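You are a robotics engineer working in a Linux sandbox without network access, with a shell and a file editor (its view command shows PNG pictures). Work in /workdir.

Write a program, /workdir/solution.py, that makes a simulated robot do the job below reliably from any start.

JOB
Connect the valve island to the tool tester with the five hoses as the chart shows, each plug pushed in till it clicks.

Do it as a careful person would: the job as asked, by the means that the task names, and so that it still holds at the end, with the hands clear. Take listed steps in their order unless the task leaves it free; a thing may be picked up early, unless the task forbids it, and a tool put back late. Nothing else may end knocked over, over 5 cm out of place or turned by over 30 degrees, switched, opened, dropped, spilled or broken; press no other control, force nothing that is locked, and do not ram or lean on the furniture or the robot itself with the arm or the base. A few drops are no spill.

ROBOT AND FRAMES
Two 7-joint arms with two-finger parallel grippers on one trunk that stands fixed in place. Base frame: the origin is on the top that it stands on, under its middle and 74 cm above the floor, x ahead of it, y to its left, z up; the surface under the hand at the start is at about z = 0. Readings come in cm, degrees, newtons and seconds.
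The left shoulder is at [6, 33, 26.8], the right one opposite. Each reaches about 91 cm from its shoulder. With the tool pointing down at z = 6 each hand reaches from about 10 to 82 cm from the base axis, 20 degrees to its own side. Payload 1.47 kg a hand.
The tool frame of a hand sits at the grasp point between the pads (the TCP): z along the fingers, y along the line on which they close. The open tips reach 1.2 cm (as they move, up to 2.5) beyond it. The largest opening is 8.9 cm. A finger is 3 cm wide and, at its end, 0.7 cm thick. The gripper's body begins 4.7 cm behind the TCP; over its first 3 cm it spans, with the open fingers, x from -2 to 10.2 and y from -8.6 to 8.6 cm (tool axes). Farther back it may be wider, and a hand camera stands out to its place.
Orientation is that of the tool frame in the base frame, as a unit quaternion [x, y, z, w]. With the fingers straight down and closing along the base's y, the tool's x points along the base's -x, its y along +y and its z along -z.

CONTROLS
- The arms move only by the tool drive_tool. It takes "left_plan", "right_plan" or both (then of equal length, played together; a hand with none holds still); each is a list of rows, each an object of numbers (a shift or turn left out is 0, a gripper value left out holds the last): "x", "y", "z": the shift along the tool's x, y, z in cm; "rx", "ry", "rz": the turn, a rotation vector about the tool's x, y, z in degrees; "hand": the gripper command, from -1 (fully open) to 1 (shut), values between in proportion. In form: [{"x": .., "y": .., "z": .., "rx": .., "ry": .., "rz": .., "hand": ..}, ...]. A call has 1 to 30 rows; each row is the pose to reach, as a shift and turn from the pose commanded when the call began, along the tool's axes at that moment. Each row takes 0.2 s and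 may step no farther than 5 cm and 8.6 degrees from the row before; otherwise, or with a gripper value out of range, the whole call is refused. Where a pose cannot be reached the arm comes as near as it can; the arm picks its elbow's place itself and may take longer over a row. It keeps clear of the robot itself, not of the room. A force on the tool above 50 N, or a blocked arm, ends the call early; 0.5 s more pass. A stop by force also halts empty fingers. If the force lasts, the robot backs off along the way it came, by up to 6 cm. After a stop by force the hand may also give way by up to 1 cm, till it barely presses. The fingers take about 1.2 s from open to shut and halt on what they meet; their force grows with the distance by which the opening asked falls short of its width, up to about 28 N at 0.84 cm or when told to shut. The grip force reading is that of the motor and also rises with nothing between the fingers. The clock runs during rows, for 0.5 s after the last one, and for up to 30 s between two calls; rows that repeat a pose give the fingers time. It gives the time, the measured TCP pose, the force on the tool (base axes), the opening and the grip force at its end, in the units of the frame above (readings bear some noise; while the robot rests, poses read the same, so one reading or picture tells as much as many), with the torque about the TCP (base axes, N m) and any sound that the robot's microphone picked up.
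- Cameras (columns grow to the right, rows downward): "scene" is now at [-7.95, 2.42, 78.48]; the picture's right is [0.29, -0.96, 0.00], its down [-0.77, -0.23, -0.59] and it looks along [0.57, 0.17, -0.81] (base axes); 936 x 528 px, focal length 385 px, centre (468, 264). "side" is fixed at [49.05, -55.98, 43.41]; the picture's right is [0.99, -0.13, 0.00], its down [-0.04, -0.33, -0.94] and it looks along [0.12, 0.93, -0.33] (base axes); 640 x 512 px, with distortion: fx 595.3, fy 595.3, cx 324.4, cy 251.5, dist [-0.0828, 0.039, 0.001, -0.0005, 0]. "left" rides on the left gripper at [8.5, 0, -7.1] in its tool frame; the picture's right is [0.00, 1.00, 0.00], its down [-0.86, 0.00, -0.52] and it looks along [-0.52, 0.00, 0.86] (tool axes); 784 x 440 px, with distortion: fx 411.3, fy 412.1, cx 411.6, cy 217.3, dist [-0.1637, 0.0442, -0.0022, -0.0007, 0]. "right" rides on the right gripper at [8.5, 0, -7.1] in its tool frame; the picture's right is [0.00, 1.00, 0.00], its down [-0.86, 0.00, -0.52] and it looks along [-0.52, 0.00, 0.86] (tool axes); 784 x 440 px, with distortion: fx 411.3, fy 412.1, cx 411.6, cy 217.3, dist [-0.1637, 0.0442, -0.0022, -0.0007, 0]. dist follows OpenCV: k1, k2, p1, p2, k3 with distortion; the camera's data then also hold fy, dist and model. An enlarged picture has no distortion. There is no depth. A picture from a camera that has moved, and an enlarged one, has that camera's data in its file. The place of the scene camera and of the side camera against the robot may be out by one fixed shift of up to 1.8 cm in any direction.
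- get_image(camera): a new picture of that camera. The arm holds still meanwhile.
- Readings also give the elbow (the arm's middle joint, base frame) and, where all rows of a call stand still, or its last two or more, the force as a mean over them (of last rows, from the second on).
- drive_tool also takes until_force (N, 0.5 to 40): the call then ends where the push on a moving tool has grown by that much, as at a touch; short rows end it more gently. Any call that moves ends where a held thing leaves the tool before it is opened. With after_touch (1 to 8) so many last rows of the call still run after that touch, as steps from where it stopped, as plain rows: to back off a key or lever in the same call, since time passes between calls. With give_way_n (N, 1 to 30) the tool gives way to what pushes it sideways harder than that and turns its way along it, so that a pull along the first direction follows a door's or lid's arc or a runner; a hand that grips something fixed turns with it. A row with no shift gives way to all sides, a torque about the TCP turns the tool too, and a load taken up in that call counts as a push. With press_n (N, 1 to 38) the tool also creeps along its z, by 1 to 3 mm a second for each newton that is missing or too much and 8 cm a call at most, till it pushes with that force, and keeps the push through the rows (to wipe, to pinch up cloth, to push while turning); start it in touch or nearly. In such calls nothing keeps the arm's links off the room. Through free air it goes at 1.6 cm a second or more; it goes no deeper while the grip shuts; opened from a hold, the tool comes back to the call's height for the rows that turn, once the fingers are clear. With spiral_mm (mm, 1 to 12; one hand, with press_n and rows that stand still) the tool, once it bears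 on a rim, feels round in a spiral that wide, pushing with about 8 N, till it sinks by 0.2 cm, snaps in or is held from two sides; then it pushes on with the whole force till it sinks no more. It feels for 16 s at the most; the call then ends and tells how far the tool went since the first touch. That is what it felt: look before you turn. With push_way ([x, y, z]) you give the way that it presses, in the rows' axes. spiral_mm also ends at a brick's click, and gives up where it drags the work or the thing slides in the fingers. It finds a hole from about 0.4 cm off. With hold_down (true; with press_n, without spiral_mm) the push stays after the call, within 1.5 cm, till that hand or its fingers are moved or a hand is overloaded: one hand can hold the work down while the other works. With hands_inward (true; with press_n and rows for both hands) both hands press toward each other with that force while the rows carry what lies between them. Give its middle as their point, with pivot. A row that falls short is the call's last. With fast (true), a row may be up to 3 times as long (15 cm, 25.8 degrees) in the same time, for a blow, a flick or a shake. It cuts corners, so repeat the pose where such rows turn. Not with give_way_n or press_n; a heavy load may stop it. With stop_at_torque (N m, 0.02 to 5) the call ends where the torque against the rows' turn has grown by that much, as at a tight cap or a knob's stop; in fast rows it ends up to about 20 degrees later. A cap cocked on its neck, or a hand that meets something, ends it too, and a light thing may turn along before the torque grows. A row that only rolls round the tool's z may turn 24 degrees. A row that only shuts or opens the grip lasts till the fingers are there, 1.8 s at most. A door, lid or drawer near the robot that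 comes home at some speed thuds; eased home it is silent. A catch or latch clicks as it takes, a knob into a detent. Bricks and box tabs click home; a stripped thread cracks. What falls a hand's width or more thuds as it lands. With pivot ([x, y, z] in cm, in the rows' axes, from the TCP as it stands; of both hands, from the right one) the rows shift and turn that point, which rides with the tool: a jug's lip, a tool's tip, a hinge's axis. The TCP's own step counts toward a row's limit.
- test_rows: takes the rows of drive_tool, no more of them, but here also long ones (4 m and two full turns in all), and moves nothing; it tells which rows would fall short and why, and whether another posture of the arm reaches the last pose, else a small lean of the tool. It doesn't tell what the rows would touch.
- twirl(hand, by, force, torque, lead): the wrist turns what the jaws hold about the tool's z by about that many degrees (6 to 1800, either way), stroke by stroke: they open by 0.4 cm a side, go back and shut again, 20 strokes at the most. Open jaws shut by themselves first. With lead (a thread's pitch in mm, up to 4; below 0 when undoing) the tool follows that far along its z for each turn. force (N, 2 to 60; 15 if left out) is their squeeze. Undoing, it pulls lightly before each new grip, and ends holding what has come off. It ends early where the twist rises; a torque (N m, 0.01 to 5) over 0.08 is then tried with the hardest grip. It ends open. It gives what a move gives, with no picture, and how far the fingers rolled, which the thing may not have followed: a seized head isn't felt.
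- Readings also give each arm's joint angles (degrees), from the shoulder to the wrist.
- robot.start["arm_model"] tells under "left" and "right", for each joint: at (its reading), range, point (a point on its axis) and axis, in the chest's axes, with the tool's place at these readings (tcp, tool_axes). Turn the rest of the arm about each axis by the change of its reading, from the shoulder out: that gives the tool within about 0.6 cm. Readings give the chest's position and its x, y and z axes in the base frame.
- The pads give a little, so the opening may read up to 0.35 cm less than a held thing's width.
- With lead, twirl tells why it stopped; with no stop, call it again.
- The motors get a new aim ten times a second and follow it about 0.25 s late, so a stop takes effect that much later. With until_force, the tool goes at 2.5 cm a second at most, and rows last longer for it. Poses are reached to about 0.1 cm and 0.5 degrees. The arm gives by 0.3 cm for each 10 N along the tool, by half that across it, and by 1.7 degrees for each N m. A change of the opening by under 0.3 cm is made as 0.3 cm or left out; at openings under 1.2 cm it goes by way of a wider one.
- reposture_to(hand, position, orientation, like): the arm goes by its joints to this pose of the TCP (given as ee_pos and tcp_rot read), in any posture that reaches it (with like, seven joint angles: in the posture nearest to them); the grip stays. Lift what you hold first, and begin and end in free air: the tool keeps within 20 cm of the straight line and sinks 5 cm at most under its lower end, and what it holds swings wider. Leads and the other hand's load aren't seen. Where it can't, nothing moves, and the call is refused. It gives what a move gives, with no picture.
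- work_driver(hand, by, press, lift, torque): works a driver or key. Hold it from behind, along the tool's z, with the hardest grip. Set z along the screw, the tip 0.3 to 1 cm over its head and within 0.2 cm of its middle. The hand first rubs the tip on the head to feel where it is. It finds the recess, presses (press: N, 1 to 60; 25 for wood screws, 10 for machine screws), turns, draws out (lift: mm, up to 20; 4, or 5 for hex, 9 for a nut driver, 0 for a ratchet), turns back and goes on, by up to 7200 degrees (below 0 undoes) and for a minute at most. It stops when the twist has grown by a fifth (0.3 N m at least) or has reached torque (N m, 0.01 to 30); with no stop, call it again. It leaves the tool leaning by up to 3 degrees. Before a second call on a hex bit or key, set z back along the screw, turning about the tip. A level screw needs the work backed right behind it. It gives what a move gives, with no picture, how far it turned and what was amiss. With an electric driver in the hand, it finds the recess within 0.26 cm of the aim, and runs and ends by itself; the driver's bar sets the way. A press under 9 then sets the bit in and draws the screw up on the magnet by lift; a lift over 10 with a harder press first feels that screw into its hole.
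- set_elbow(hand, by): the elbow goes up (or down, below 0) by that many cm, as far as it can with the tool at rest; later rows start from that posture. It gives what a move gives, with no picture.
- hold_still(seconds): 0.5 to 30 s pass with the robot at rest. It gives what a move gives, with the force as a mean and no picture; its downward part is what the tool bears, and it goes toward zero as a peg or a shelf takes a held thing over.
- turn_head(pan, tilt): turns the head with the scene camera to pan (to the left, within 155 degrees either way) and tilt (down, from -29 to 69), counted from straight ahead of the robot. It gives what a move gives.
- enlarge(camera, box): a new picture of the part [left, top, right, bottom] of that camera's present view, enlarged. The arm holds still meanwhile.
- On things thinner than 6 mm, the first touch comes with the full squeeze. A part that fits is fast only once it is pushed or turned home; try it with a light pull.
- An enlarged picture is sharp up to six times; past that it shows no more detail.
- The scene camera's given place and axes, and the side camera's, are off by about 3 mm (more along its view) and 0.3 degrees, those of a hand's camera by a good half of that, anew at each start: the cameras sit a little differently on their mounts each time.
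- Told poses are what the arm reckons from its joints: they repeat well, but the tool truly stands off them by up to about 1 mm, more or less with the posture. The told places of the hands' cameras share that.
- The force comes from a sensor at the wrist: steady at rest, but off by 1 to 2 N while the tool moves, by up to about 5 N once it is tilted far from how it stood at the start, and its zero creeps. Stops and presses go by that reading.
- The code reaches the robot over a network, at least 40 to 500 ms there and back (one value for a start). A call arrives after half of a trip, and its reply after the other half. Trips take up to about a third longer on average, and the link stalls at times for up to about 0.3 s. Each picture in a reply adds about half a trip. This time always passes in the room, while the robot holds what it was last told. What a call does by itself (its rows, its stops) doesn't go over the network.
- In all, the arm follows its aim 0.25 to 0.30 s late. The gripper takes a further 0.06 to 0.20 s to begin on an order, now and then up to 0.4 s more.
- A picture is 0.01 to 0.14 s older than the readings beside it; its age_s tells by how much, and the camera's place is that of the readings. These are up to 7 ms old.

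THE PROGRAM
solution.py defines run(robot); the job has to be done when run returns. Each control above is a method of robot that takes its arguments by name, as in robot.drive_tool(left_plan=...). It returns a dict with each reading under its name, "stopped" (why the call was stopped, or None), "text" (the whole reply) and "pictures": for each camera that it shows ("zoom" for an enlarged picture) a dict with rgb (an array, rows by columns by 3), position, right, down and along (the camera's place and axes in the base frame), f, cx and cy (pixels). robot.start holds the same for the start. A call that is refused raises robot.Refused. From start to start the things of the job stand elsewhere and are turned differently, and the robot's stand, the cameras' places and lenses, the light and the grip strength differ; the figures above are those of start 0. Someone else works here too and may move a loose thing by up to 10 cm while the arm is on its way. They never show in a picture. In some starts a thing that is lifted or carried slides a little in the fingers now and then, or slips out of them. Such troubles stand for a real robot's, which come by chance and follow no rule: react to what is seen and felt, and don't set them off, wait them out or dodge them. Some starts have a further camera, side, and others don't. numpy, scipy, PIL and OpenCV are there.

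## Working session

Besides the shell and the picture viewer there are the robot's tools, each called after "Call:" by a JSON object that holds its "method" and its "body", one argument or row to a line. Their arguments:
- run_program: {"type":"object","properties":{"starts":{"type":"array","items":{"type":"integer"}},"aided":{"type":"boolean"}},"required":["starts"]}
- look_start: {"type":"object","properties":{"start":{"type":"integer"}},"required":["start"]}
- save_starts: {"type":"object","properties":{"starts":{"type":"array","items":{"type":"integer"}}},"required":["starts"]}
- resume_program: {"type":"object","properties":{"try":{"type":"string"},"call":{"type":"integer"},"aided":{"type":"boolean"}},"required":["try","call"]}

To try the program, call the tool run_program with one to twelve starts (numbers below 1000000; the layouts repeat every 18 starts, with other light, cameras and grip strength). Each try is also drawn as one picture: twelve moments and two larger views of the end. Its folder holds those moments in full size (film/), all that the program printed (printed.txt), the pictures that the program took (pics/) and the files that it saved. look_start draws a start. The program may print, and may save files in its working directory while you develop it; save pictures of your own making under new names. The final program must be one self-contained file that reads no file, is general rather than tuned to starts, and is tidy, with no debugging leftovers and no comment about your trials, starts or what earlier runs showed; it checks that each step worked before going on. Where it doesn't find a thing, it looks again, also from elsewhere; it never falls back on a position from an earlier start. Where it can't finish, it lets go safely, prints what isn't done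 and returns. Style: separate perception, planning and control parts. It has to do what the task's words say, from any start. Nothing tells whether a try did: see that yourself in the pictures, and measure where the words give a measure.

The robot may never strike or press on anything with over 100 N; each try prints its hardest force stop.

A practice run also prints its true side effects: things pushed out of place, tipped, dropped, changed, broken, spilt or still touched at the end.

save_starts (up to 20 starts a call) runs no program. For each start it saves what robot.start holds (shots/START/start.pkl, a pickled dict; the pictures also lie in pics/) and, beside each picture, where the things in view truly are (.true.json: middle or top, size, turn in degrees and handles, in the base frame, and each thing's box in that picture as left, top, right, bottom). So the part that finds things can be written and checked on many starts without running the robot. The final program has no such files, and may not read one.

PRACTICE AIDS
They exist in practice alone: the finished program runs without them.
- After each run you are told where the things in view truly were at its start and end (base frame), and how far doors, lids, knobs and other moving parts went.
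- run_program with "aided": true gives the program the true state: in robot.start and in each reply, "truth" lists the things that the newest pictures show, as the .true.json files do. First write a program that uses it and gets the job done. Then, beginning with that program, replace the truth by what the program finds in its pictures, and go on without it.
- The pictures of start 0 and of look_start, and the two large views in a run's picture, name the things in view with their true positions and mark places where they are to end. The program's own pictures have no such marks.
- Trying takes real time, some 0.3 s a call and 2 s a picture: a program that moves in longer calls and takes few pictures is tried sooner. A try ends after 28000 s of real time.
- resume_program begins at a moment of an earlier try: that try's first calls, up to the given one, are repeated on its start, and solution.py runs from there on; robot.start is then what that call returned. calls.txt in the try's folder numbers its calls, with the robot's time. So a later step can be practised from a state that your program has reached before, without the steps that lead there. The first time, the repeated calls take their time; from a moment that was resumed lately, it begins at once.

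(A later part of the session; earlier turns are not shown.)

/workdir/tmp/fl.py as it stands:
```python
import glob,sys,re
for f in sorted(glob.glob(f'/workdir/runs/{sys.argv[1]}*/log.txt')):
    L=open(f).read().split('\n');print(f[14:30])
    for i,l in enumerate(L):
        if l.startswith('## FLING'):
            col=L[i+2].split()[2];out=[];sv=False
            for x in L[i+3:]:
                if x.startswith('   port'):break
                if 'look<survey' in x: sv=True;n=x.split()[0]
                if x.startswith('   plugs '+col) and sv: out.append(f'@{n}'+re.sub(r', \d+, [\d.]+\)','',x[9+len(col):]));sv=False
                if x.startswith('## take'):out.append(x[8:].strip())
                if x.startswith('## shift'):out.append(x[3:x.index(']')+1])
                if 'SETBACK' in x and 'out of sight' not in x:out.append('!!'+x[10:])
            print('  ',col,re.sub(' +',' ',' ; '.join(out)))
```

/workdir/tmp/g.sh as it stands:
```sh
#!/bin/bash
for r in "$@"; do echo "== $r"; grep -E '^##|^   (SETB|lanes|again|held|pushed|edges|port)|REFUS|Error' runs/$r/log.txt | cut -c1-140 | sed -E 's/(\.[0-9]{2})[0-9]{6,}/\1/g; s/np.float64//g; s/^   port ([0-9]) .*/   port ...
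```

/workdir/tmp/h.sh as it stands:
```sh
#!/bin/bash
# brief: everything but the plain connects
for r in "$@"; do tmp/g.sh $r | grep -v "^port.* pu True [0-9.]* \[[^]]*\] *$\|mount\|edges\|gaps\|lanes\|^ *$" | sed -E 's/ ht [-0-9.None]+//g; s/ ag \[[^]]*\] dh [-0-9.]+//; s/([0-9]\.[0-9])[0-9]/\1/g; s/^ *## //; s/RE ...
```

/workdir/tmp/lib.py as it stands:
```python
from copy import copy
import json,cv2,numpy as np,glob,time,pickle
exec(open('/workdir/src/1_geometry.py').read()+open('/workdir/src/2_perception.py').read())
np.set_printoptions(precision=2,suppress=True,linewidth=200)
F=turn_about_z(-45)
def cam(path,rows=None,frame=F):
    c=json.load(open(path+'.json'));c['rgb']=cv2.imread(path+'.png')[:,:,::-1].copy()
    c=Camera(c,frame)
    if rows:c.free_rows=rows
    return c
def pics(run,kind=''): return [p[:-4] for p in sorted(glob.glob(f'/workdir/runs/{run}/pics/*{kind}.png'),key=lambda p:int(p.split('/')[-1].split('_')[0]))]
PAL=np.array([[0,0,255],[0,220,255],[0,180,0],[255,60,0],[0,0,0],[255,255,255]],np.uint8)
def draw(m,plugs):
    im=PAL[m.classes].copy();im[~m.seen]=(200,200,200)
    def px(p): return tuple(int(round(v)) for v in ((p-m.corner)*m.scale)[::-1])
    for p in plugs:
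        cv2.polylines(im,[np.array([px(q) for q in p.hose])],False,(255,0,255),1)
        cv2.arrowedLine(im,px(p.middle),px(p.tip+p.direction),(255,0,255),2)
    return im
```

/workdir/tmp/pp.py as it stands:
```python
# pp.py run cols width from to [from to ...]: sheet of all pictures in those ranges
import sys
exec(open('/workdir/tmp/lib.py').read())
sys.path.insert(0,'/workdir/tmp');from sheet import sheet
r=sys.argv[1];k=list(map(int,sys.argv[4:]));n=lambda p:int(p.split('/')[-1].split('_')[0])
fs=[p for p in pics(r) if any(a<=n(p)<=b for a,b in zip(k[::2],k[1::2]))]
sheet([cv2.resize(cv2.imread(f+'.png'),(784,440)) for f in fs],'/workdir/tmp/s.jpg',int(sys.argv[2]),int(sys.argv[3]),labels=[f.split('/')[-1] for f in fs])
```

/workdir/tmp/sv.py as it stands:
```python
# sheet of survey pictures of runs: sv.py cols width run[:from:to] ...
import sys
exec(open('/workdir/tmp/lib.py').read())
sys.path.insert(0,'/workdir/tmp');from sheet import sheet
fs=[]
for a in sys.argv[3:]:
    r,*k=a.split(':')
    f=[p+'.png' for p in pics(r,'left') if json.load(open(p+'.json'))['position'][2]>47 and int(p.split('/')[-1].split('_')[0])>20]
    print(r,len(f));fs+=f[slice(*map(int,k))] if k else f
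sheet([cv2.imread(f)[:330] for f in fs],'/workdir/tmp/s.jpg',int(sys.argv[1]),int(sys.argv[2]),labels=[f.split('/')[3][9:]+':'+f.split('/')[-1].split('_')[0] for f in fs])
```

Call:
{"method": "run_program", "body": {
  "starts": [574111,203258,652723,468288]
}}

```text
start 574111: the program ran to its end; ended at 1045 s after 803 calls; force stops 0; side effects: none; picture: runs/055_start574111/film.png
truly, at the start (base frame, cm): blue hose middle [57.1, 19.2, 0.7]; blue hose plug middle [37.1, 8.2, 0.7], turned -60.0 degrees; blue hose plug middle [78.1, 28.4, 0.7], turned -47.0 degrees; green hose middle [43.7, 27.7, 0.6]; green hose plug middle [29.0, 10.2, 0.7], turned 136.0 degrees; green hose plug middle [57.2, 46.2, 0.8], turned 130.0 degrees; red hose middle [66.7, 23.4, 0.4]; red hose plug middle [51.3, 6.6, 0.7], turned 137.0 degrees; red hose plug middle [82.3, 40.1, 0.7], turned 135.0 degrees; yellow hose middle [52.5, 38.0, 0.4]; yellow hose plug middle [35.3, 22.9, 0.7], turned -49.0 degrees; yellow hose plug middle [68.9, 53.8, 0.7], turned -42.0 degrees; black hose middle [62.2, 28.0, 0.4]; black hose plug middle [50.5, 8.7, 0.7], turned 158.0 degrees; black hose plug middle [77.0, 45.3, 0.7], turned 138.0 degrees; air line chart middle [33.6, 53.9, 16.8], turned 56.0 degrees
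truly, at the end (base frame, cm): blue hose middle [52.4, 26.7, 2.7]; blue hose plug middle [36.2, 25.1, 4.2], turned 50.0 degrees; blue hose plug middle [55.0, 43.8, 4.2], turned 48.0 degrees; green hose middle [52.9, 25.7, 2.7]; green hose plug middle [38.7, 27.6, 4.1], turned 50.0 degrees; green hose plug middle [52.4, 41.3, 4.2], turned 47.0 degrees; red hose middle [58.3, 32.7, 2.2]; red hose plug middle [41.3, 30.2, 4.2], turned -131.0 degrees; red hose plug middle [60.1, 48.9, 4.2], turned -130.0 degrees; yellow hose middle [60.2, 34.3, 3.6]; yellow hose plug middle [43.9, 32.7, 4.1], turned -160.0 degrees; yellow hose plug middle [62.6, 51.5, 4.2], turned 48.0 degrees; black hose middle [59.4, 31.7, 2.9]; black hose plug middle [46.4, 35.3, 4.2], turned 50.0 degrees; black hose plug middle [57.5, 46.4, 4.2], turned 47.0 degrees; air line chart middle [33.6, 53.9, 16.8], turned 56.0 degrees
All five hoses are connected as the chart shows.

start 203258: the program ran to its end; ended at 521 s after 398 calls; force stops 0; side effects: none; picture: runs/055_start203258/film.png
truly, at the start (base frame, cm): blue hose middle [40.0, 24.6, 0.4]; blue hose plug middle [24.0, 8.3, 0.7], turned 135.0 degrees; blue hose plug middle [56.1, 40.8, 0.7], turned 135.0 degrees; green hose middle [42.2, 20.0, 0.4]; green hose plug middle [26.8, 3.1, 0.7], turned -43.0 degrees; green hose plug middle [57.7, 36.7, 0.7], turned 137.0 degrees; red hose middle [63.8, 17.6, 0.4]; red hose plug middle [47.7, 1.5, 0.7], turned 135.0 degrees; red hose plug middle [80.1, 33.7, 0.7], turned 135.0 degrees; yellow hose middle [51.6, 16.2, 0.6]; yellow hose plug middle [35.2, 0.4, 0.7], turned 132.0 degrees; yellow hose plug middle [66.1, 33.5, 0.7], turned 134.0 degrees; black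 hose middle [57.5, 20.5, 0.5]; black hose plug middle [43.2, 2.7, 0.7], turned -40.0 degrees; black hose plug middle [73.6, 36.7, 0.7], turned -49.0 degrees; air line chart middle [31.6, 49.0, 16.8], turned 45.0 degrees
truly, at the end (base frame, cm): blue hose middle [40.0, 24.6, 0.4]; blue hose plug middle [24.0, 8.3, 0.7], turned 135.0 degrees; blue hose plug middle [56.1, 40.8, 0.7], turned 136.0 degrees; green hose middle [21.2, -4.0, 0.4]; green hose plug middle [10.6, -24.2, 0.7], turned -25.0 degrees; green hose plug middle [33.6, 15.3, 0.7], turned 144.0 degrees; red hose middle [53.9, 28.2, 2.8]; red hose plug middle [37.7, 26.6, 4.2], turned 47.0 degrees; red hose plug middle [56.5, 45.4, 4.2], turned 67.0 degrees; yellow hose middle [57.4, 31.7, 2.9]; yellow hose plug middle [40.3, 29.2, 4.2], turned -134.0 degrees; yellow hose plug middle [59.1, 47.9, 4.2], turned -131.0 degrees; black hose middle [19.2, -4.2, 0.4]; black hose plug middle [8.8, -24.4, 0.7], turned -27.0 degrees; black hose plug middle [31.4, 15.0, 0.7], turned -36.0 degrees; air line chart middle [31.6, 49.0, 16.8], turned 45.0 degrees
Not done (no loose plug can be taken). Hoses not connected at both ends: green, blue, black.

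start 652723: the program ran to its end; ended at 947 s after 624 calls; force stops 0; side effects: yellow hose a on the floor; yellow hose b on the floor; picture: runs/055_start652723/film.png
truly, at the start (base frame, cm): blue hose middle [57.1, 26.9, 0.4]; blue hose plug middle [41.2, 10.4, 0.7], turned -47.0 degrees; blue hose plug middle [72.9, 43.4, 0.7], turned 135.0 degrees; green hose middle [52.8, 33.1, 0.4]; green hose plug middle [36.8, 17.1, 0.7], turned 140.0 degrees; green hose plug middle [69.6, 48.4, 0.7], turned -43.0 degrees; red hose middle [64.8, 22.2, 0.4]; red hose plug middle [49.2, 5.5, 0.7], turned 137.0 degrees; red hose plug middle [80.5, 38.8, 0.7], turned 137.0 degrees; yellow hose middle [56.1, 36.0, 0.7]; yellow hose plug middle [45.2, 15.9, 0.8], turned -35.0 degrees; yellow hose plug middle [68.4, 55.3, 0.7], turned -35.0 degrees; black hose middle [59.9, 24.6, 0.4]; black hose plug middle [44.4, 7.9, 0.7], turned -43.0 degrees; black hose plug middle [75.6, 41.3, 0.7], turned 137.0 degrees; air line chart middle [30.2, 54.0, 16.8], turned 65.0 degrees
truly, at the end (base frame, cm): blue hose middle [56.7, 31.0, 2.9]; blue hose plug middle [39.7, 28.6, 4.2], turned 42.0 degrees; blue hose plug middle [58.5, 47.3, 4.2], turned -136.0 degrees; green hose middle [29.0, 8.4, 0.4]; green hose plug middle [18.7, -12.0, 0.7], turned -27.0 degrees; green hose plug middle [39.6, 28.7, 0.7], turned 159.0 degrees; red hose middle [61.8, 36.3, 2.2]; red hose plug middle [44.8, 33.7, 4.2], turned -130.0 degrees; red hose plug middle [63.6, 52.4, 4.1], turned -123.0 degrees; yellow hose middle [80.5, 18.0, -73.3]; yellow hose plug middle [85.5, 36.7, -73.3], turned -36.0 degrees; yellow hose plug middle [93.6, 7.7, -73.1], turned 86.0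 degrees; black hose middle [64.4, 36.9, 2.3]; black hose plug middle [49.9, 38.8, 4.2], turned 31.0 degrees; black hose plug middle [61.1, 49.9, 4.1], turned -123.0 degrees
Not done (no loose plug can be taken). Hoses not connected at both ends: yellow, green.

start 468288: the program ran to its end; ended at 869 s after 672 calls; force stops 0; side effects: none; picture: runs/055_start468288/film.png
truly, at the start (base frame, cm): blue hose middle [48.4, 36.0, 0.4]; blue hose plug middle [32.3, 19.8, 0.7], turned 134.0 degrees; blue hose plug middle [65.0, 51.7, 0.7], turned 130.0 degrees; green hose middle [46.1, 23.0, 0.4]; green hose plug middle [33.9, 3.7, 0.7], turned 148.0 degrees; green hose plug middle [60.5, 40.8, 0.7], turned 135.0 degrees; red hose middle [64.4, 19.7, 0.4]; red hose plug middle [47.7, 4.1, 0.7], turned 133.0 degrees; red hose plug middle [81.3, 35.1, 0.7], turned 133.0 degrees; yellow hose middle [55.3, 23.1, 0.5]; yellow hose plug middle [42.5, 4.1, 0.7], turned 143.0 degrees; yellow hose plug middle [66.7, 42.8, 0.7], turned 151.0 degrees; black hose middle [60.4, 28.0, 0.4]; black hose plug middle [41.9, 14.6, 0.7], turned -55.0 degrees; black hose plug middle [77.8, 42.6, 0.7], turned -47.0 degrees; air line chart middle [30.6, 54.4, 16.8], turned 62.0 degrees
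truly, at the end (base frame, cm): blue hose middle [52.6, 26.8, 3.4]; blue hose plug middle [36.2, 25.0, 4.1], turned 58.0 degrees; blue hose plug middle [55.0, 43.8, 4.1], turned 68.0 degrees; green hose middle [52.8, 25.6, 2.6]; green hose plug middle [38.7, 27.6, 4.1], turned 49.0 degrees; green hose plug middle [52.4, 41.3, 4.2], turned 46.0 degrees; red hose middle [58.2, 32.7, 2.2]; red hose plug middle [41.3, 30.2, 4.2], turned -129.0 degrees; red hose plug middle [60.1, 48.9, 4.2], turned -131.0 degrees; yellow hose middle [60.2, 34.4, 2.8]; yellow hose plug middle [43.8, 32.7, 4.1], turned 52.0 degrees; yellow hose plug middle [62.6, 51.4, 4.2], turned 46.0 degrees; black hose middle [59.4, 31.7, 2.8]; black hose plug middle [46.4, 35.2, 4.2], turned 49.0 degrees; black hose plug middle [57.5, 46.4, 4.2], turned 49.0 degrees; air line chart middle [30.6, 54.4, 16.8], turned 62.0 degrees
All five hoses are connected as the chart shows.
```

```bash
cd /workdir && python3 tmp/fl.py 055; tmp/h.sh 055_start203258 055_start652723 | sed -E 's/pu False -?0.0 \[[^]]*\]/x/g; s/pu True [0-9.]+ \[[^]]*\]/ok/g; s/ h-?[0-9]+//g'; python3 tmp/sv.py 4 480 055_start203258:0:16
```

```text
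055_start203258/
   red @177 [] ; blue [11.2 22.94] r2.7 h-90 ; !! the blue hose doesn't lie as it did ; @183 [] ; shift [ -9.19 -14.13] ; red [33.02 68.9 ] r29.9 h-15 ; @199 [([17.93, 36.09], -106] ; shift [7.88 2.43] ; red [19.72 42.23] r9.1 h72 ; @215 [([27.63, 38.09], -89]
   yellow @309 [] ; @312 [] ; shift [-10.17 -12.76] ; yellow [32.71 69.8 ] r30.7 h-35 ; @328 [([26.7, 40.34], -82]
055_start468288/
   red @208 [] ; @211 [] ; shift [-10.21 -12.28] ; red [32.7 70.85] r30.7 h-33 ; @227 [([23.0, 41.81], -95] ; shift [5.99 2.43] ; red [23.61 48.18] r9.1 h86 ; @243 [([30.1, 44.61], -85]
   yellow @322 [] ; @325 [] ; shift [ -6.43 -11.39] ; yellow [29.03 78.21] r25.9 h-6 ; @341 [([15.83, 45.65], -113]
   black @440 [] ; @443 [] ; shift [ -9.94 -15.25] ; black [32.58 71.76] r29.1 h-9 ; @459 [([20.48, 38.81], -106]
   green @535 [] ; @538 [] ; shift [ -9.71 -13.33] ; green [32.37 62.63] r29.1 h-11 ; @554 [([19.0, 30.73], -106]
055_start574111/
   red @334 [] ; @336 [] ; @339 [] ; shift [-10.22 -12.35] ; red [33.2 70.84] r30.7 h-33 ; @355 [([23.55, 41.57], -96] ; @357 [([23.51, 41.68], -96] ; shift [5.95 2.6 ] ; red [24.15 47.95] r9.1 h86 ; @373 [([30.6, 44.38], -86]
   blue @451 [] ; @454 [] ; shift [ -9.26 -13.56] ; blue [33.5 66.18] r29.9 h-14 ; @470 [([19.9, 33.33], -103] ; shift [6.16 2.98] ; blue [21.84 41.09] r10.6 h73 ; @486 [([28.2, 36.28], -90]
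   green @567 [] ; @570 [] ; shift [ -8.79 -11.57] ; green [33. 60.61] r29.9 h-20 ; @586 [([21.45, 30.25], -102]
   black @664 [] ; @667 [] ; shift [-10.4 -14.01] ; black [33.44 69.69] r29.9 h-16 ; @683 [([21.57, 37.57], -103]
055_start652723/
   red @214 [] ; @217 [] ; shift [ -6.72 -10.72] ; red [29.34 78.07] r26.7 h-35 ; @233 [([27.41, 47.44], -85]
   black @310 [] ; @313 [] ; shift [ -7.24 -11.18] ; black [32.17 72.99] r29.9 h-31 ; @329 [([30.04, 44.31], -80]
   blue @406 [] ; @409 [] ; shift [ -9.74 -12.43] ; blue [32.26 69.51] r29.9 h-33 ; @425 [([25.98, 39.07], -87]
   yellow @510 [] ; @512 [] ; @515 [] ; !! the yellow hose's free end can't be reached ; @518 [] ; !! the yellow hose's free end can't be reached ; @521 [] ; shift [-1.05 -5.12] ; yellow [22.14 83.88] r18.7 h-16 ; @537 [] ; @539 [] ; @542 [] ; shift [-2.2 -6.16] ; yellow [25.74 81.17] r23.5 h-26 ; @565 [] ; @567 [] ; !! no loose plug can be taken ; @570 [] ; @572 [] ; !! no loose plug can be taken ; @575 [] ; @577 [] ; !! no loose plug can be taken ; @580 [] ; @582 [] ; !! no loose plug can be taken ; @585 [] ; @587 [] ; !! no loose plug can be taken ; @590 [] ; @592 [] ; !! no loose plug can be taken ; @595 [] ; @597 [] ; !! no loose plug can be taken ; @600 [] ; @602 [] ; !! no loose plug can be taken ; @605 [] ; @607 [] ; !! no loose plug can be taken ; @610 [] ; @612 [] ; !! no loose plug can be taken ; @615 [] ; @617 [] ; !! no loose plug can be taken ; @620 [] ; @622 [] ; !! no loose plug can be taken
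== 055_start203258;yellow [24.6 37.1] r14.6 HOIST;red [31.5 49.7] r17.8;black [21.6 19.0] r13.1;green [16.1 40.2] r23.4;blue [11.2 22.9] r2.7;!! the blue hose doesn't lie as it did;FLING;red [28.0 44.0] r9.1;blue [11.2 22.9] r2.7;!! the blue hose doesn't lie as it did;red [33.0 68.9] r29.9 shift [-9.1 -14.1] -74.2;red [19.7 42.2] r9.1 shift [7.8 2.4] 17.6;blue [11.1 22.9] r2.7;!! the blue hose doesn't lie as it did;blue [11.1 23.0] r2.7;!! the blue hose doesn't lie as it did;FLING;yellow [27.1 48.3] r9.0;!! the yellow hose's free end is out of sight;yellow [32.7 69.8] r30.7 shift [-10.1 -12.7] -62.2;2 !! no loose plug can be taken;blue [11. 68.6] r2.7 roll22 shift [8.8 -3.] 0.0;!! the blue hose doesn't lie as it did;!! no loose plug can be taken;blue [11. 68.6] r2.7 roll22 shift [8.8 -3.] 0.0;!! the blue hose doesn't lie as it did;7 !! no loose plug can be taken;
== 055_start652723;red [30.5 46.6] r10.7;yellow [18.0 51.5] r11.4 HOIST;green [13.7 60.8] r25.8;blue [21.8 44.4] r10.7;black [25.1 46.5] r12.2;black [23.1 20.1] r33.9;FLING;red [24.1 53.4] r9.1;!! the red hose's free end is out of sight;red [29.3 78.0] r26.7 shift [-6.7 -10.7] -52.8;FLING;black [28.5 51.3] r9.1;!! the black hose's free end is out of sight;black [32.1 72.9] r29.9 shift [-7.2 -11.1] -52.6;FLING;blue [17.6 47.6] r11.5;!! the blue hose's free end is out of sight;blue [32.2 69.5] r29.9 shift [-9.7 -12.4] -62.5;FLING;yellow [25.4 57.9] r9.0;!! the yellow hose's free end is out of sight;2 !! the yellow hose's free end can't be reached;yellow [22.1 83.8] r18.7 shift [-1.0 -5.1] -42.9;!! the yellow hose's free end is out of sight;yellow [25.7 81.1] r23.5 shift [-2.2 -6.1] -43.0;12 !! no loose plug can be taken;
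055_start203258 20
```

View /workdir/tmp/s.jpg

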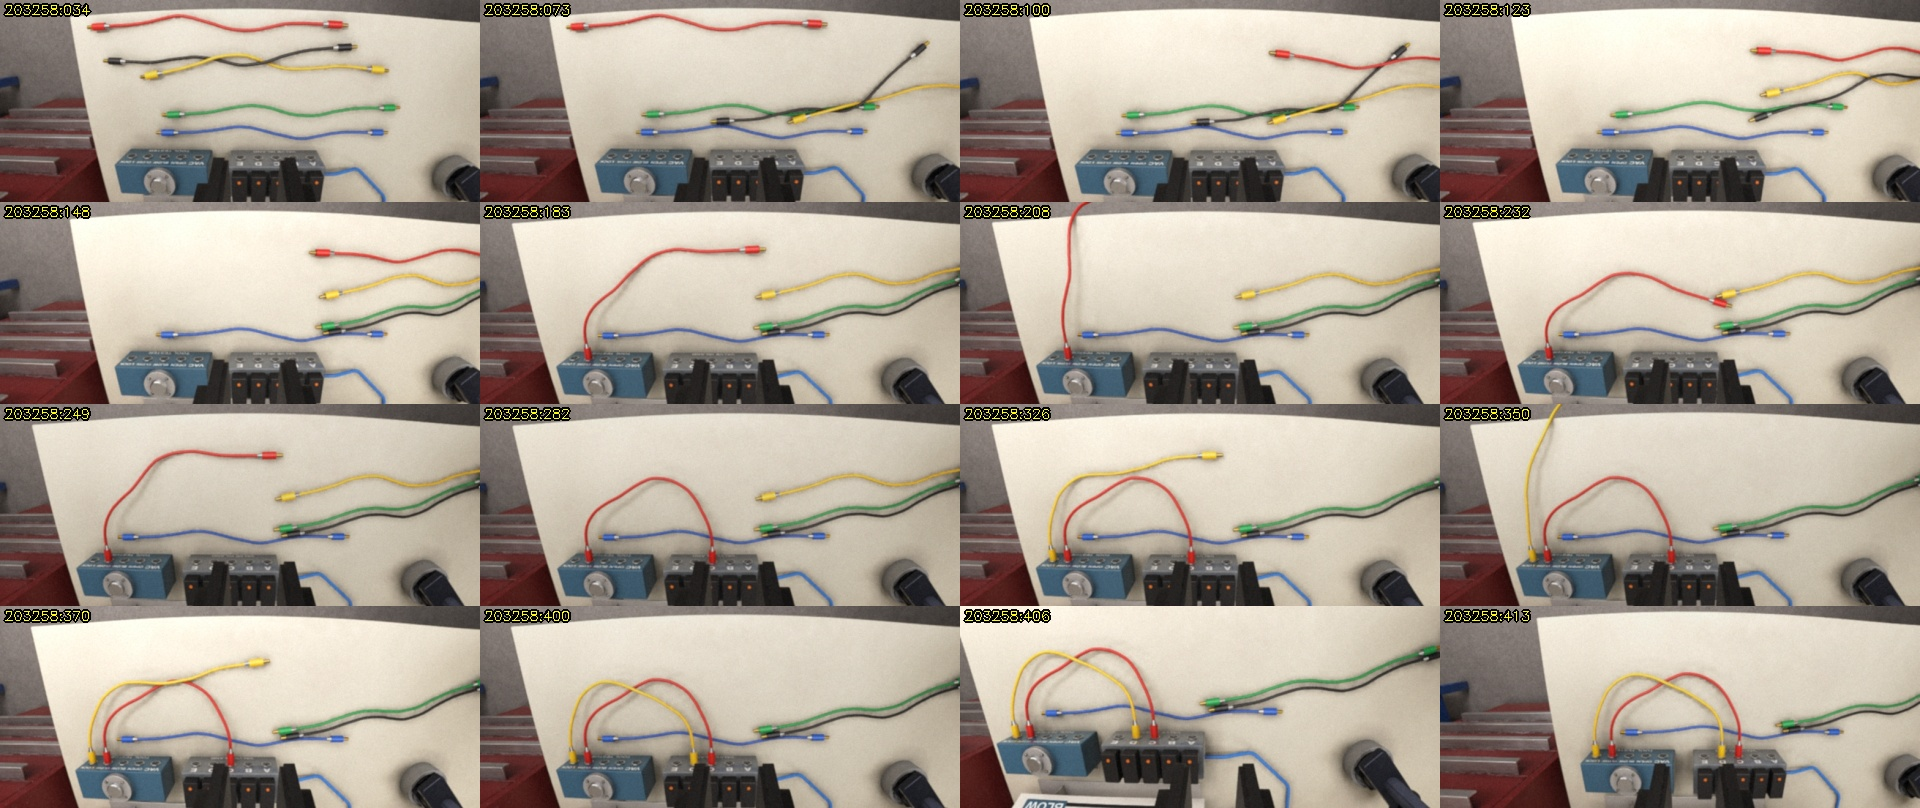

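```bash
cd /workdir && awk '$1>=521 && $1<=567 || /^ |^#/ {if(p||$1==521){p=1;print}} $1==567{exit}' runs/055_start652723/log.txt | grep -v "plugs\|lanes" | sed -E 's/q \[[^]]*\]//; s/<advance.*<run//; s/ +/ /g' | cut -c1-190; python3 tmp/pp.py 055_start652723 3 640 590 680; ls runs/055_start652723/pics | tail -50 | tr '\n' ' '
```

```text
521 get_image look<survey<handle_next<advance
## shift [-1.05 -5.12] -42.994791666666345
## take yellow [22.14 83.88] r18.7 h-16 
522 803.1 travel<look_again<g p [22.08 83.85 12.4 ] h-16 F [ 0. -0.14 -0.3 ] w 2.4 
523 get_image look<look_again<g<take
 again [-0.32 -0.55] dh 4.0
524 805.4 follow<take<g p [21.87 83.36 10.11] h-12 F [ 0.21 -0.35 -0.3 ] w 1.73 
525 806.8 follow<touch_down<take p [21.84 83.27 4.04] h-12 F [ 0.07 -0.64 -0.1 ] w 1.73 
526 809.5 nudge<touch_down<take p [21.84 83.34 2.5 ] h-12 F [ 0.07 -0.64 0.1 ] w 1.73 q stopped in row 9 (left hand): the force on the tool changed by as much as was asked; the commanded pos
527 810.5 nudge<touch_down<take p [21.86 83.33 2.61] h-12 F [-0.07 -0.35 0. ] w 1.73 q 
528 812.1 nudge<close_on<take p [21.86 83.33 2.6 ] h-12 F [ 0.28 -0.35 -0.1 ] w 0.47 q 
529 813.4 follow<shift<g p [21.33 83.37 7.74] h-12 F [-4.81 0.42 -3.4 ] w 0.47 
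530 816.6 follow<shift<g p [20.09 78.76 7.58] h-54 F [-9.97 6.15 -4.2 ] w 0.47 
531 819.4 nudge<lay_down<shift p [20.35 78.79 4.06] h-55 F [-1.06 1.34 0.5 ] w 0.45 q stopped in row 5 (left hand): the force on the tool changed by as much as was asked; the commanded pose 
532 820.9 nudge<grip<lay_down p [20.61 78.6 3.93] h-55 F [0.51 0.89 0.53] w 1.65 q 
533 822.1 nudge<lay_down<shift p [20.53 78.65 5.09] h-54 F [ 0.42 0. -0.3 ] w 1.68 q 
534 823.7 nudge<grip<lay_down p [20.51 78.67 5.07] h-54 F [ 0.23 -0.04 -0.3 ] w 4.15 q 
535 825.1 follow<rise<survey p [20.48 78.64 13.98] h-54 F [-0.07 -0.64 -0.3 ] w 2.35 
536 827.5 travel<survey<handle_next p [22.68 51.29 41.55] h0 F [ 0.21 -0.49 -0.4 ] w 2.35 
537 get_image look<survey<handle_next<advance
538 830.3 travel<survey<handle_next p [24.65 35.36 37.5 ] h0 F [ 0.14 -0.42 -0.2 ] w 2.35 
539 get_image look<survey<handle_next<advance
 SETBACK the yellow hose's free end is out of sight
540 832.2 nudge<grip<let_go p [24.68 35.36 37.51] h0 F [ 0.19 -0.43 -0.13] w 2.35 q 
541 834.3 travel<survey<handle_next p [20.68 58.34 38.49] h0 F [ 0.28 -0.42 -0.4 ] w 2.35 
542 get_image look<survey<handle_next<advance
## shift [-2.2 -6.16] -43.042663993327494
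## take yellow [25.74 81.17] r23.5 h-26 
543 837.5 travel<look_again<g p [25.72 81.19 12.43] h-26 F [-0.14 -0.28 -0.4 ] w 2.35 
544 get_image look<look_again<g<take
 again [-0.53 -0.87] dh 5.9
545 839.7 follow<take<g p [25.19 80.26 10.05] h-20 F [ 0.14 -0.42 -0.2 ] w 1.68 
546 841.1 follow<touch_down<take p [25.28 80.33 4.08] h-20 F [ 0.14 -0.28 -0.2 ] w 1.68 
547 843.8 nudge<touch_down<take p [25.3 80.4 2.48] h-20 F [-0.21 -0.35 0.3 ] w 1.68 q stopped in row 9 (left hand): the force on the tool changed by as much as was asked; the commanded pose 
548 844.8 nudge<touch_down<take p [25.31 80.36 2.61] h-20 F [ 0.07 -0.35 -0.3 ] w 1.68 q 
549 846.3 nudge<close_on<take p [25.31 80.36 2.61] h-20 F [ 0.23 -0.31 -0.16] w 0.45 q 
550 847.5 follow<shift<g p [24.86 80.43 7.91] h-20 F [-3.18 1.06 -2.2 ] w 0.45 
551 850.7 follow<shift<g p [23.31 73.96 7.62] h-63 F [ 0.35 -0.21 -0.7 ] w 0.45 heard: pop
552 853.4 nudge<lay_down<shift p [23.31 74.02 3.08] h-63 F [0. 0. 1.2] w 0.45 q 
553 854.8 nudge<grip<lay_down p [23.37 74.01 3.08] h-63 F [0.76 0.18 1.96] w 1.65 q 
554 856.1 nudge<lay_down<shift p [23.29 73.94 4.18] h-63 F [ 0.42 -0.57 -0.4 ] w 1.65 q 
555 857.5 nudge<grip<lay_down p [23.31 73.94 4.18] h-63 F [ 0.4 -0.39 -0.47] w 4.15 q 
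556 859.3 follow<rise<inspect p [23.26 73.94 18.02] h-63 F [ 0.28 -0.42 -0.3 ] w 2.35 heard: thud, thud
557 861.4 travel<inspect<g p [ 7.69 55.39 19.87] h0 F [ 0.07 -0.21 -0.4 ] w 2.35 
558 enlarge zoom<inspect<g<settle
## gaps [-0.05, 0.0, 0.05]
559 862.9 follow<rise<inspect p [ 7.72 55.41 19.88] h0 F [ 0.16 -0.27 -0.4 ] w 2.35 
560 865.1 travel<inspect<g p [ 7.64 80.26 19.8 ] h-0 F [ 0.49 -0.49 -0.3 ] w 2.35 
561 enlarge zoom<inspect<g<settle
562 867.1 travel<inspect<g p [ 4.87 75.24 20.41] h-0 F [-0.07 -0.35 -0.1 ] w 2.35 
563 enlarge zoom<inspect<g<settle
## gaps [0.0, 0.0, 0.05]
564 869.6 travel<survey<handle_next p [22.65 51.26 41.53] h-0 F [ 0.35 -0.49 -0.5 ] w 2.35 
565 get_image look<survey<handle_next<advance
566 872.4 travel<survey<handle_next p [24.69 35.33 37.51] h0 F [ 0.42 -0.57 -0.4 ] w 2.35 
567 get_image look<survey<handle_next<advance
617_zoom.json 617_zoom.png 619_left.json 619_left.png 621_left.json 621_left.png 624_left.json 624_left.png 626_left.json 626_left.png 630_left.json 630_left.png 632_left.json 632_left.png 635_left.json 635_left.png 637_left.json 637_left.png 640_left.json 640_left.png 642_left.json 642_left.png 645_left.json 645_left.png 647_left.json 647_left.png 650_left.json 650_left.png 652_left.json 652_left.png 655_left.json 655_left.png 657_left.json 657_left.png 660_left.json 660_left.png 662_left.json 662_left.png 665_left.json 665_left.png 668_left.json 668_left.png 671_left.json 671_left.png 673_left.json 673_left.png 676_left.json 676_left.png 678_left.json 678_left.png 
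```

```bash
cd /workdir && python3 tmp/pp.py 055_start652723 3 600 552 600
```

```text
(no output)
```

View /workdir/tmp/s.jpg

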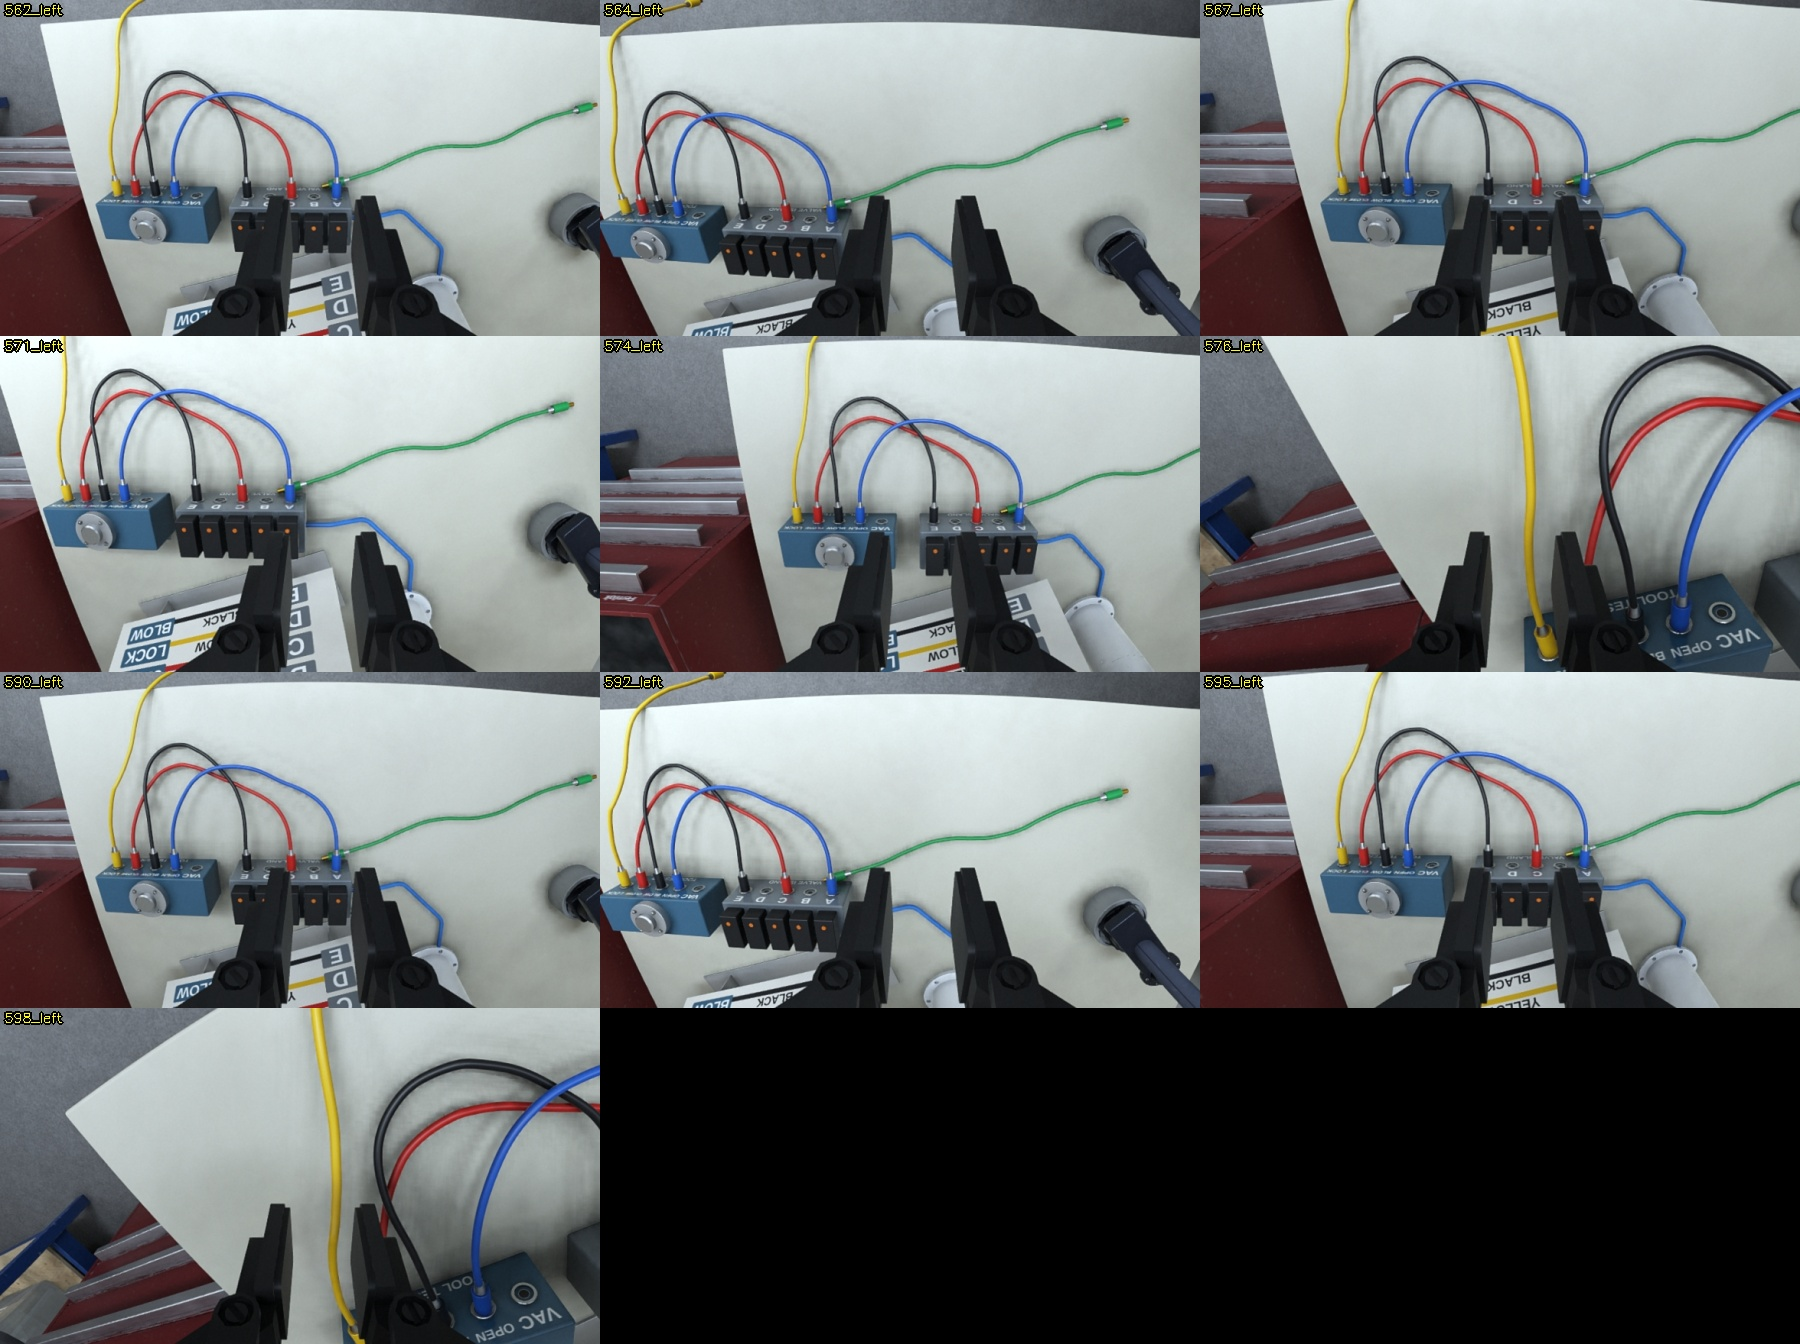

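```bash
cd /workdir && grep -A4 "take blue" runs/055_start203258/log.txt | sed -E 's/q \[[^]]*\]//; s/ +/ /g' | cut -c1-150 | head -40; grep -E "^   (fine|edges)" runs/055_start203258/log.txt; grep lanes runs/055_start203258/log.txt; echo; grep -h -A12 "^## shift" runs/055*/log.txt | grep -E "follow<shift" | sed -E 's/.*F \[/[/; s/ +/ /g; s/w [0-9.]+//' | tr '\n' ' '; python3 tmp/pp.py 055_start203258 3 640 146 152 400 425
```

```text
## take blue [11.2 22.94] r2.7 h-90 
156 211.1 travel<look_again<g p [11.19 22.97 12.46] h-90 F [ 0. -0.42 -0.2 ] w 2.32 
157 get_image look<look_again<g<take
 plugs blue [([11.11, 23.07], -90, 6, 0.0)]
 SETBACK the blue hose doesn't lie as it did
--
## take blue [11.2 22.94] r2.7 h-90 
178 243.3 travel<look_again<g p [11.17 22.97 12.46] h-90 F [-0.21 0.35 -0.2 ] w 2.39 
179 get_image look<look_again<g<take
 plugs blue [([11.11, 23.04], -90, 6, 0.0)]
 SETBACK the blue hose doesn't lie as it did
--
## take blue [11.18 22.94] r2.7 h-90 
247 333.5 travel<look_again<g p [11.19 22.93 12.46] h-90 F [-0. 0.28 0.4 ] w 2.32 
248 get_image look<look_again<g<take
 plugs blue [([11.11, 23.04], -90, 6, 0.0)]
 SETBACK the blue hose doesn't lie as it did
--
## take blue [11.16 23.02] r2.7 h-90 
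288 382.1 travel<look_again<g p [11.1 23.05 12.44] h-90 F [0.21 0.21 0.1 ] w 2.32 
289 get_image look<look_again<g<take
 plugs blue [([11.14, 23.06], -90, 7, 0.0)]
 SETBACK the blue hose doesn't lie as it did
--
## take blue [11. 68.67] r2.7 h91 roll22 
364 481.1 travel<look_again<g p [15.66 68.73 12.24] h91 F [ 0.49 -0.21 -0.1 ] w 2.32 
365 get_image look<look_again<g<take
 plugs blue [([10.85, 68.24], 91, 7, 0.0)]
 SETBACK the blue hose doesn't lie as it did
--
## take blue [11. 68.67] r2.7 h91 roll22 
373 494.6 travel<look_again<g p [15.64 68.73 12.24] h91 F [ 0.35 -0.49 -0.7 ] w 2.32 
374 get_image look<look_again<g<take
 plugs blue [([10.8, 68.24], 91, 7, 0.0)]
 SETBACK the blue hose doesn't lie as it did
   fine [ 6.79 61.32  4.28  6.82 75.6   4.28]
   fine [ 6.81 38.29  4.22  6.77 52.68  4.22]
   edges (np.float64(35.230700482876244), np.float64(86.80395693559578))
   lanes {'blue': 10.3, 'green': 14.7, 'yellow': 19.0, 'black': 23.4, 'red': 27.7}

[-0.64 0.07 -0.8 ]  q [41, 67, -65, 69, 59, 77, -72] [-0.57 0.99 -0.1 ]  q [74, 44, -69, 115, 50, 57, -148] [-0.14 -0.14 -0.6 ]  q [107, 35, -83, 136, 48, 51, 16] [-0.35 0.49 0. ]  q [89, 45, -72, 118, 52, 58, 34] [ 0.07 0.35 -0.5 ]  q [40, 66, -65, 68, 58, 77, -92] [-0.64 1.06 -0.2 ]  q [71, 45, -70, 116, 51, 57, -159] [-0.64 0.49 -0.9 ]  q [37, 67, -64, 65, 58, 78, -90] [-0.57 1.27 -0.5 ]  q [68, 45, -68, 114, 51, 58, -160] [ 0.49 0.49 -0.4 ]  q [92, 59, -84, 121, 65, 70, 17] [ 0.07 0.35 -0.5 ]  q [80, 63, -79, 106, 66, 73, 30] [-1.13 0.42 -1.2 ]  q [26, 69, -61, 56, 57, 79, -69] [-2.9 4.17 -0.8 ]  q [51, 47, -60, 102, 47, 59, -152] [-0.14 0.42 0.3 ]  q [112, 24, -87, 141, 36, 43, -138] [-0.78 0.49 -0.5 ]  q [36, 68, -64, 63, 58, 78, -67] [-0.49 1.48 -0.3 ]  q [70, 41, -66, 116, 47, 55, -153] [-0.85 0.42 -0.7 ]  q [55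, 63, -69, 85, 60, 74, -74] [-0.49 0.64 -0.6 ]  q [85, 38, -72, 124, 47, 53, -153] [-0.21 0.07 -0.7 ]  q [58, 60, -76, 106, 51, 70, -1] [-0.21 0.07 -0.4 ]  q [59, 56, -73, 106, 60, 67, -1] [-0.21 -0.07 -0.3 ]  q [96, 46, -77, 122, 54, 59, -137] [-0.85 0.14 -0.8 ]  q [37, 67, -64, 64, 58, 78, -89] [-1.06 1.2 -0.5 ]  q [68, 45, -68, 114, 50, 57, -159] [-0.21 0.35 -0.2 ]  q [91, 59, -84, 121, 65, 70, 17] [-0.14 -0.14 -0.1 ]  q [80, 63, -79, 106, 66, 73, 30] [-1.41 -0.14 -1.3 ]  q [47, 65, -66, 75, 59, 76, -71] [-0.78 0.35 -0.3 ]  q [77, 42, -69, 118, 49, 55, -146] [-0.35 -0.21 -0.6 ]  q [106, 36, -81, 133, 48, 51, 20] [-0.35 -0.49 -0.5 ]  q [90, 45, -72, 118, 53, 58, 36] [-0.71 -0. -0.9 ]  q [58, 63, -70, 86, 61, 74, -83] [-1.2 0.64 -0.3 ]  q [85, 42, -73, 121, 51, 56, -150] [-0.21 -0.21 -0.7 ]  q [39, 67, -64, 66, 58, 78, -75] [-0.57 0.28 0.4 ]  q [72, 41, -67, 117, 48, 55, -157] [-2.12 0.14 -1.5 ]  q [24, 70, -61, 54, 57, 80, -98] [-2.33 2.76 -0.9 ]  q [51, 52, -64, 99, 52, 64, -159] [-0.35 -0.07 -1.2 ]  q [33, 69, -63, 60, 58, 79, -88] [-0.71 1.7 -0.7 ]  q [60, 51, -66, 103, 52, 63, -147] [-0.71 0.14 -0.8 ]  q [40, 66, -65, 69, 59, 77, -93] [-0.21 1.06 -0.6 ]  q [71, 45, -70, 115, 52, 58, -160] [-4.81 0.42 -3.4 ]  q [17, 69, -61, 55, 56, 80, -86] [-9.97 6.15 -4.2 ]  q [29, 61, -60, 76, 53, 71, -133] [-3.18 1.06 -2.2 ]  q [22, 69, -62, 57, 57, 79, -91] [ 0.35 -0.21 -0.7 ]  q [37, 60, -62, 81, 54, 71, -138] heard: pop 
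```

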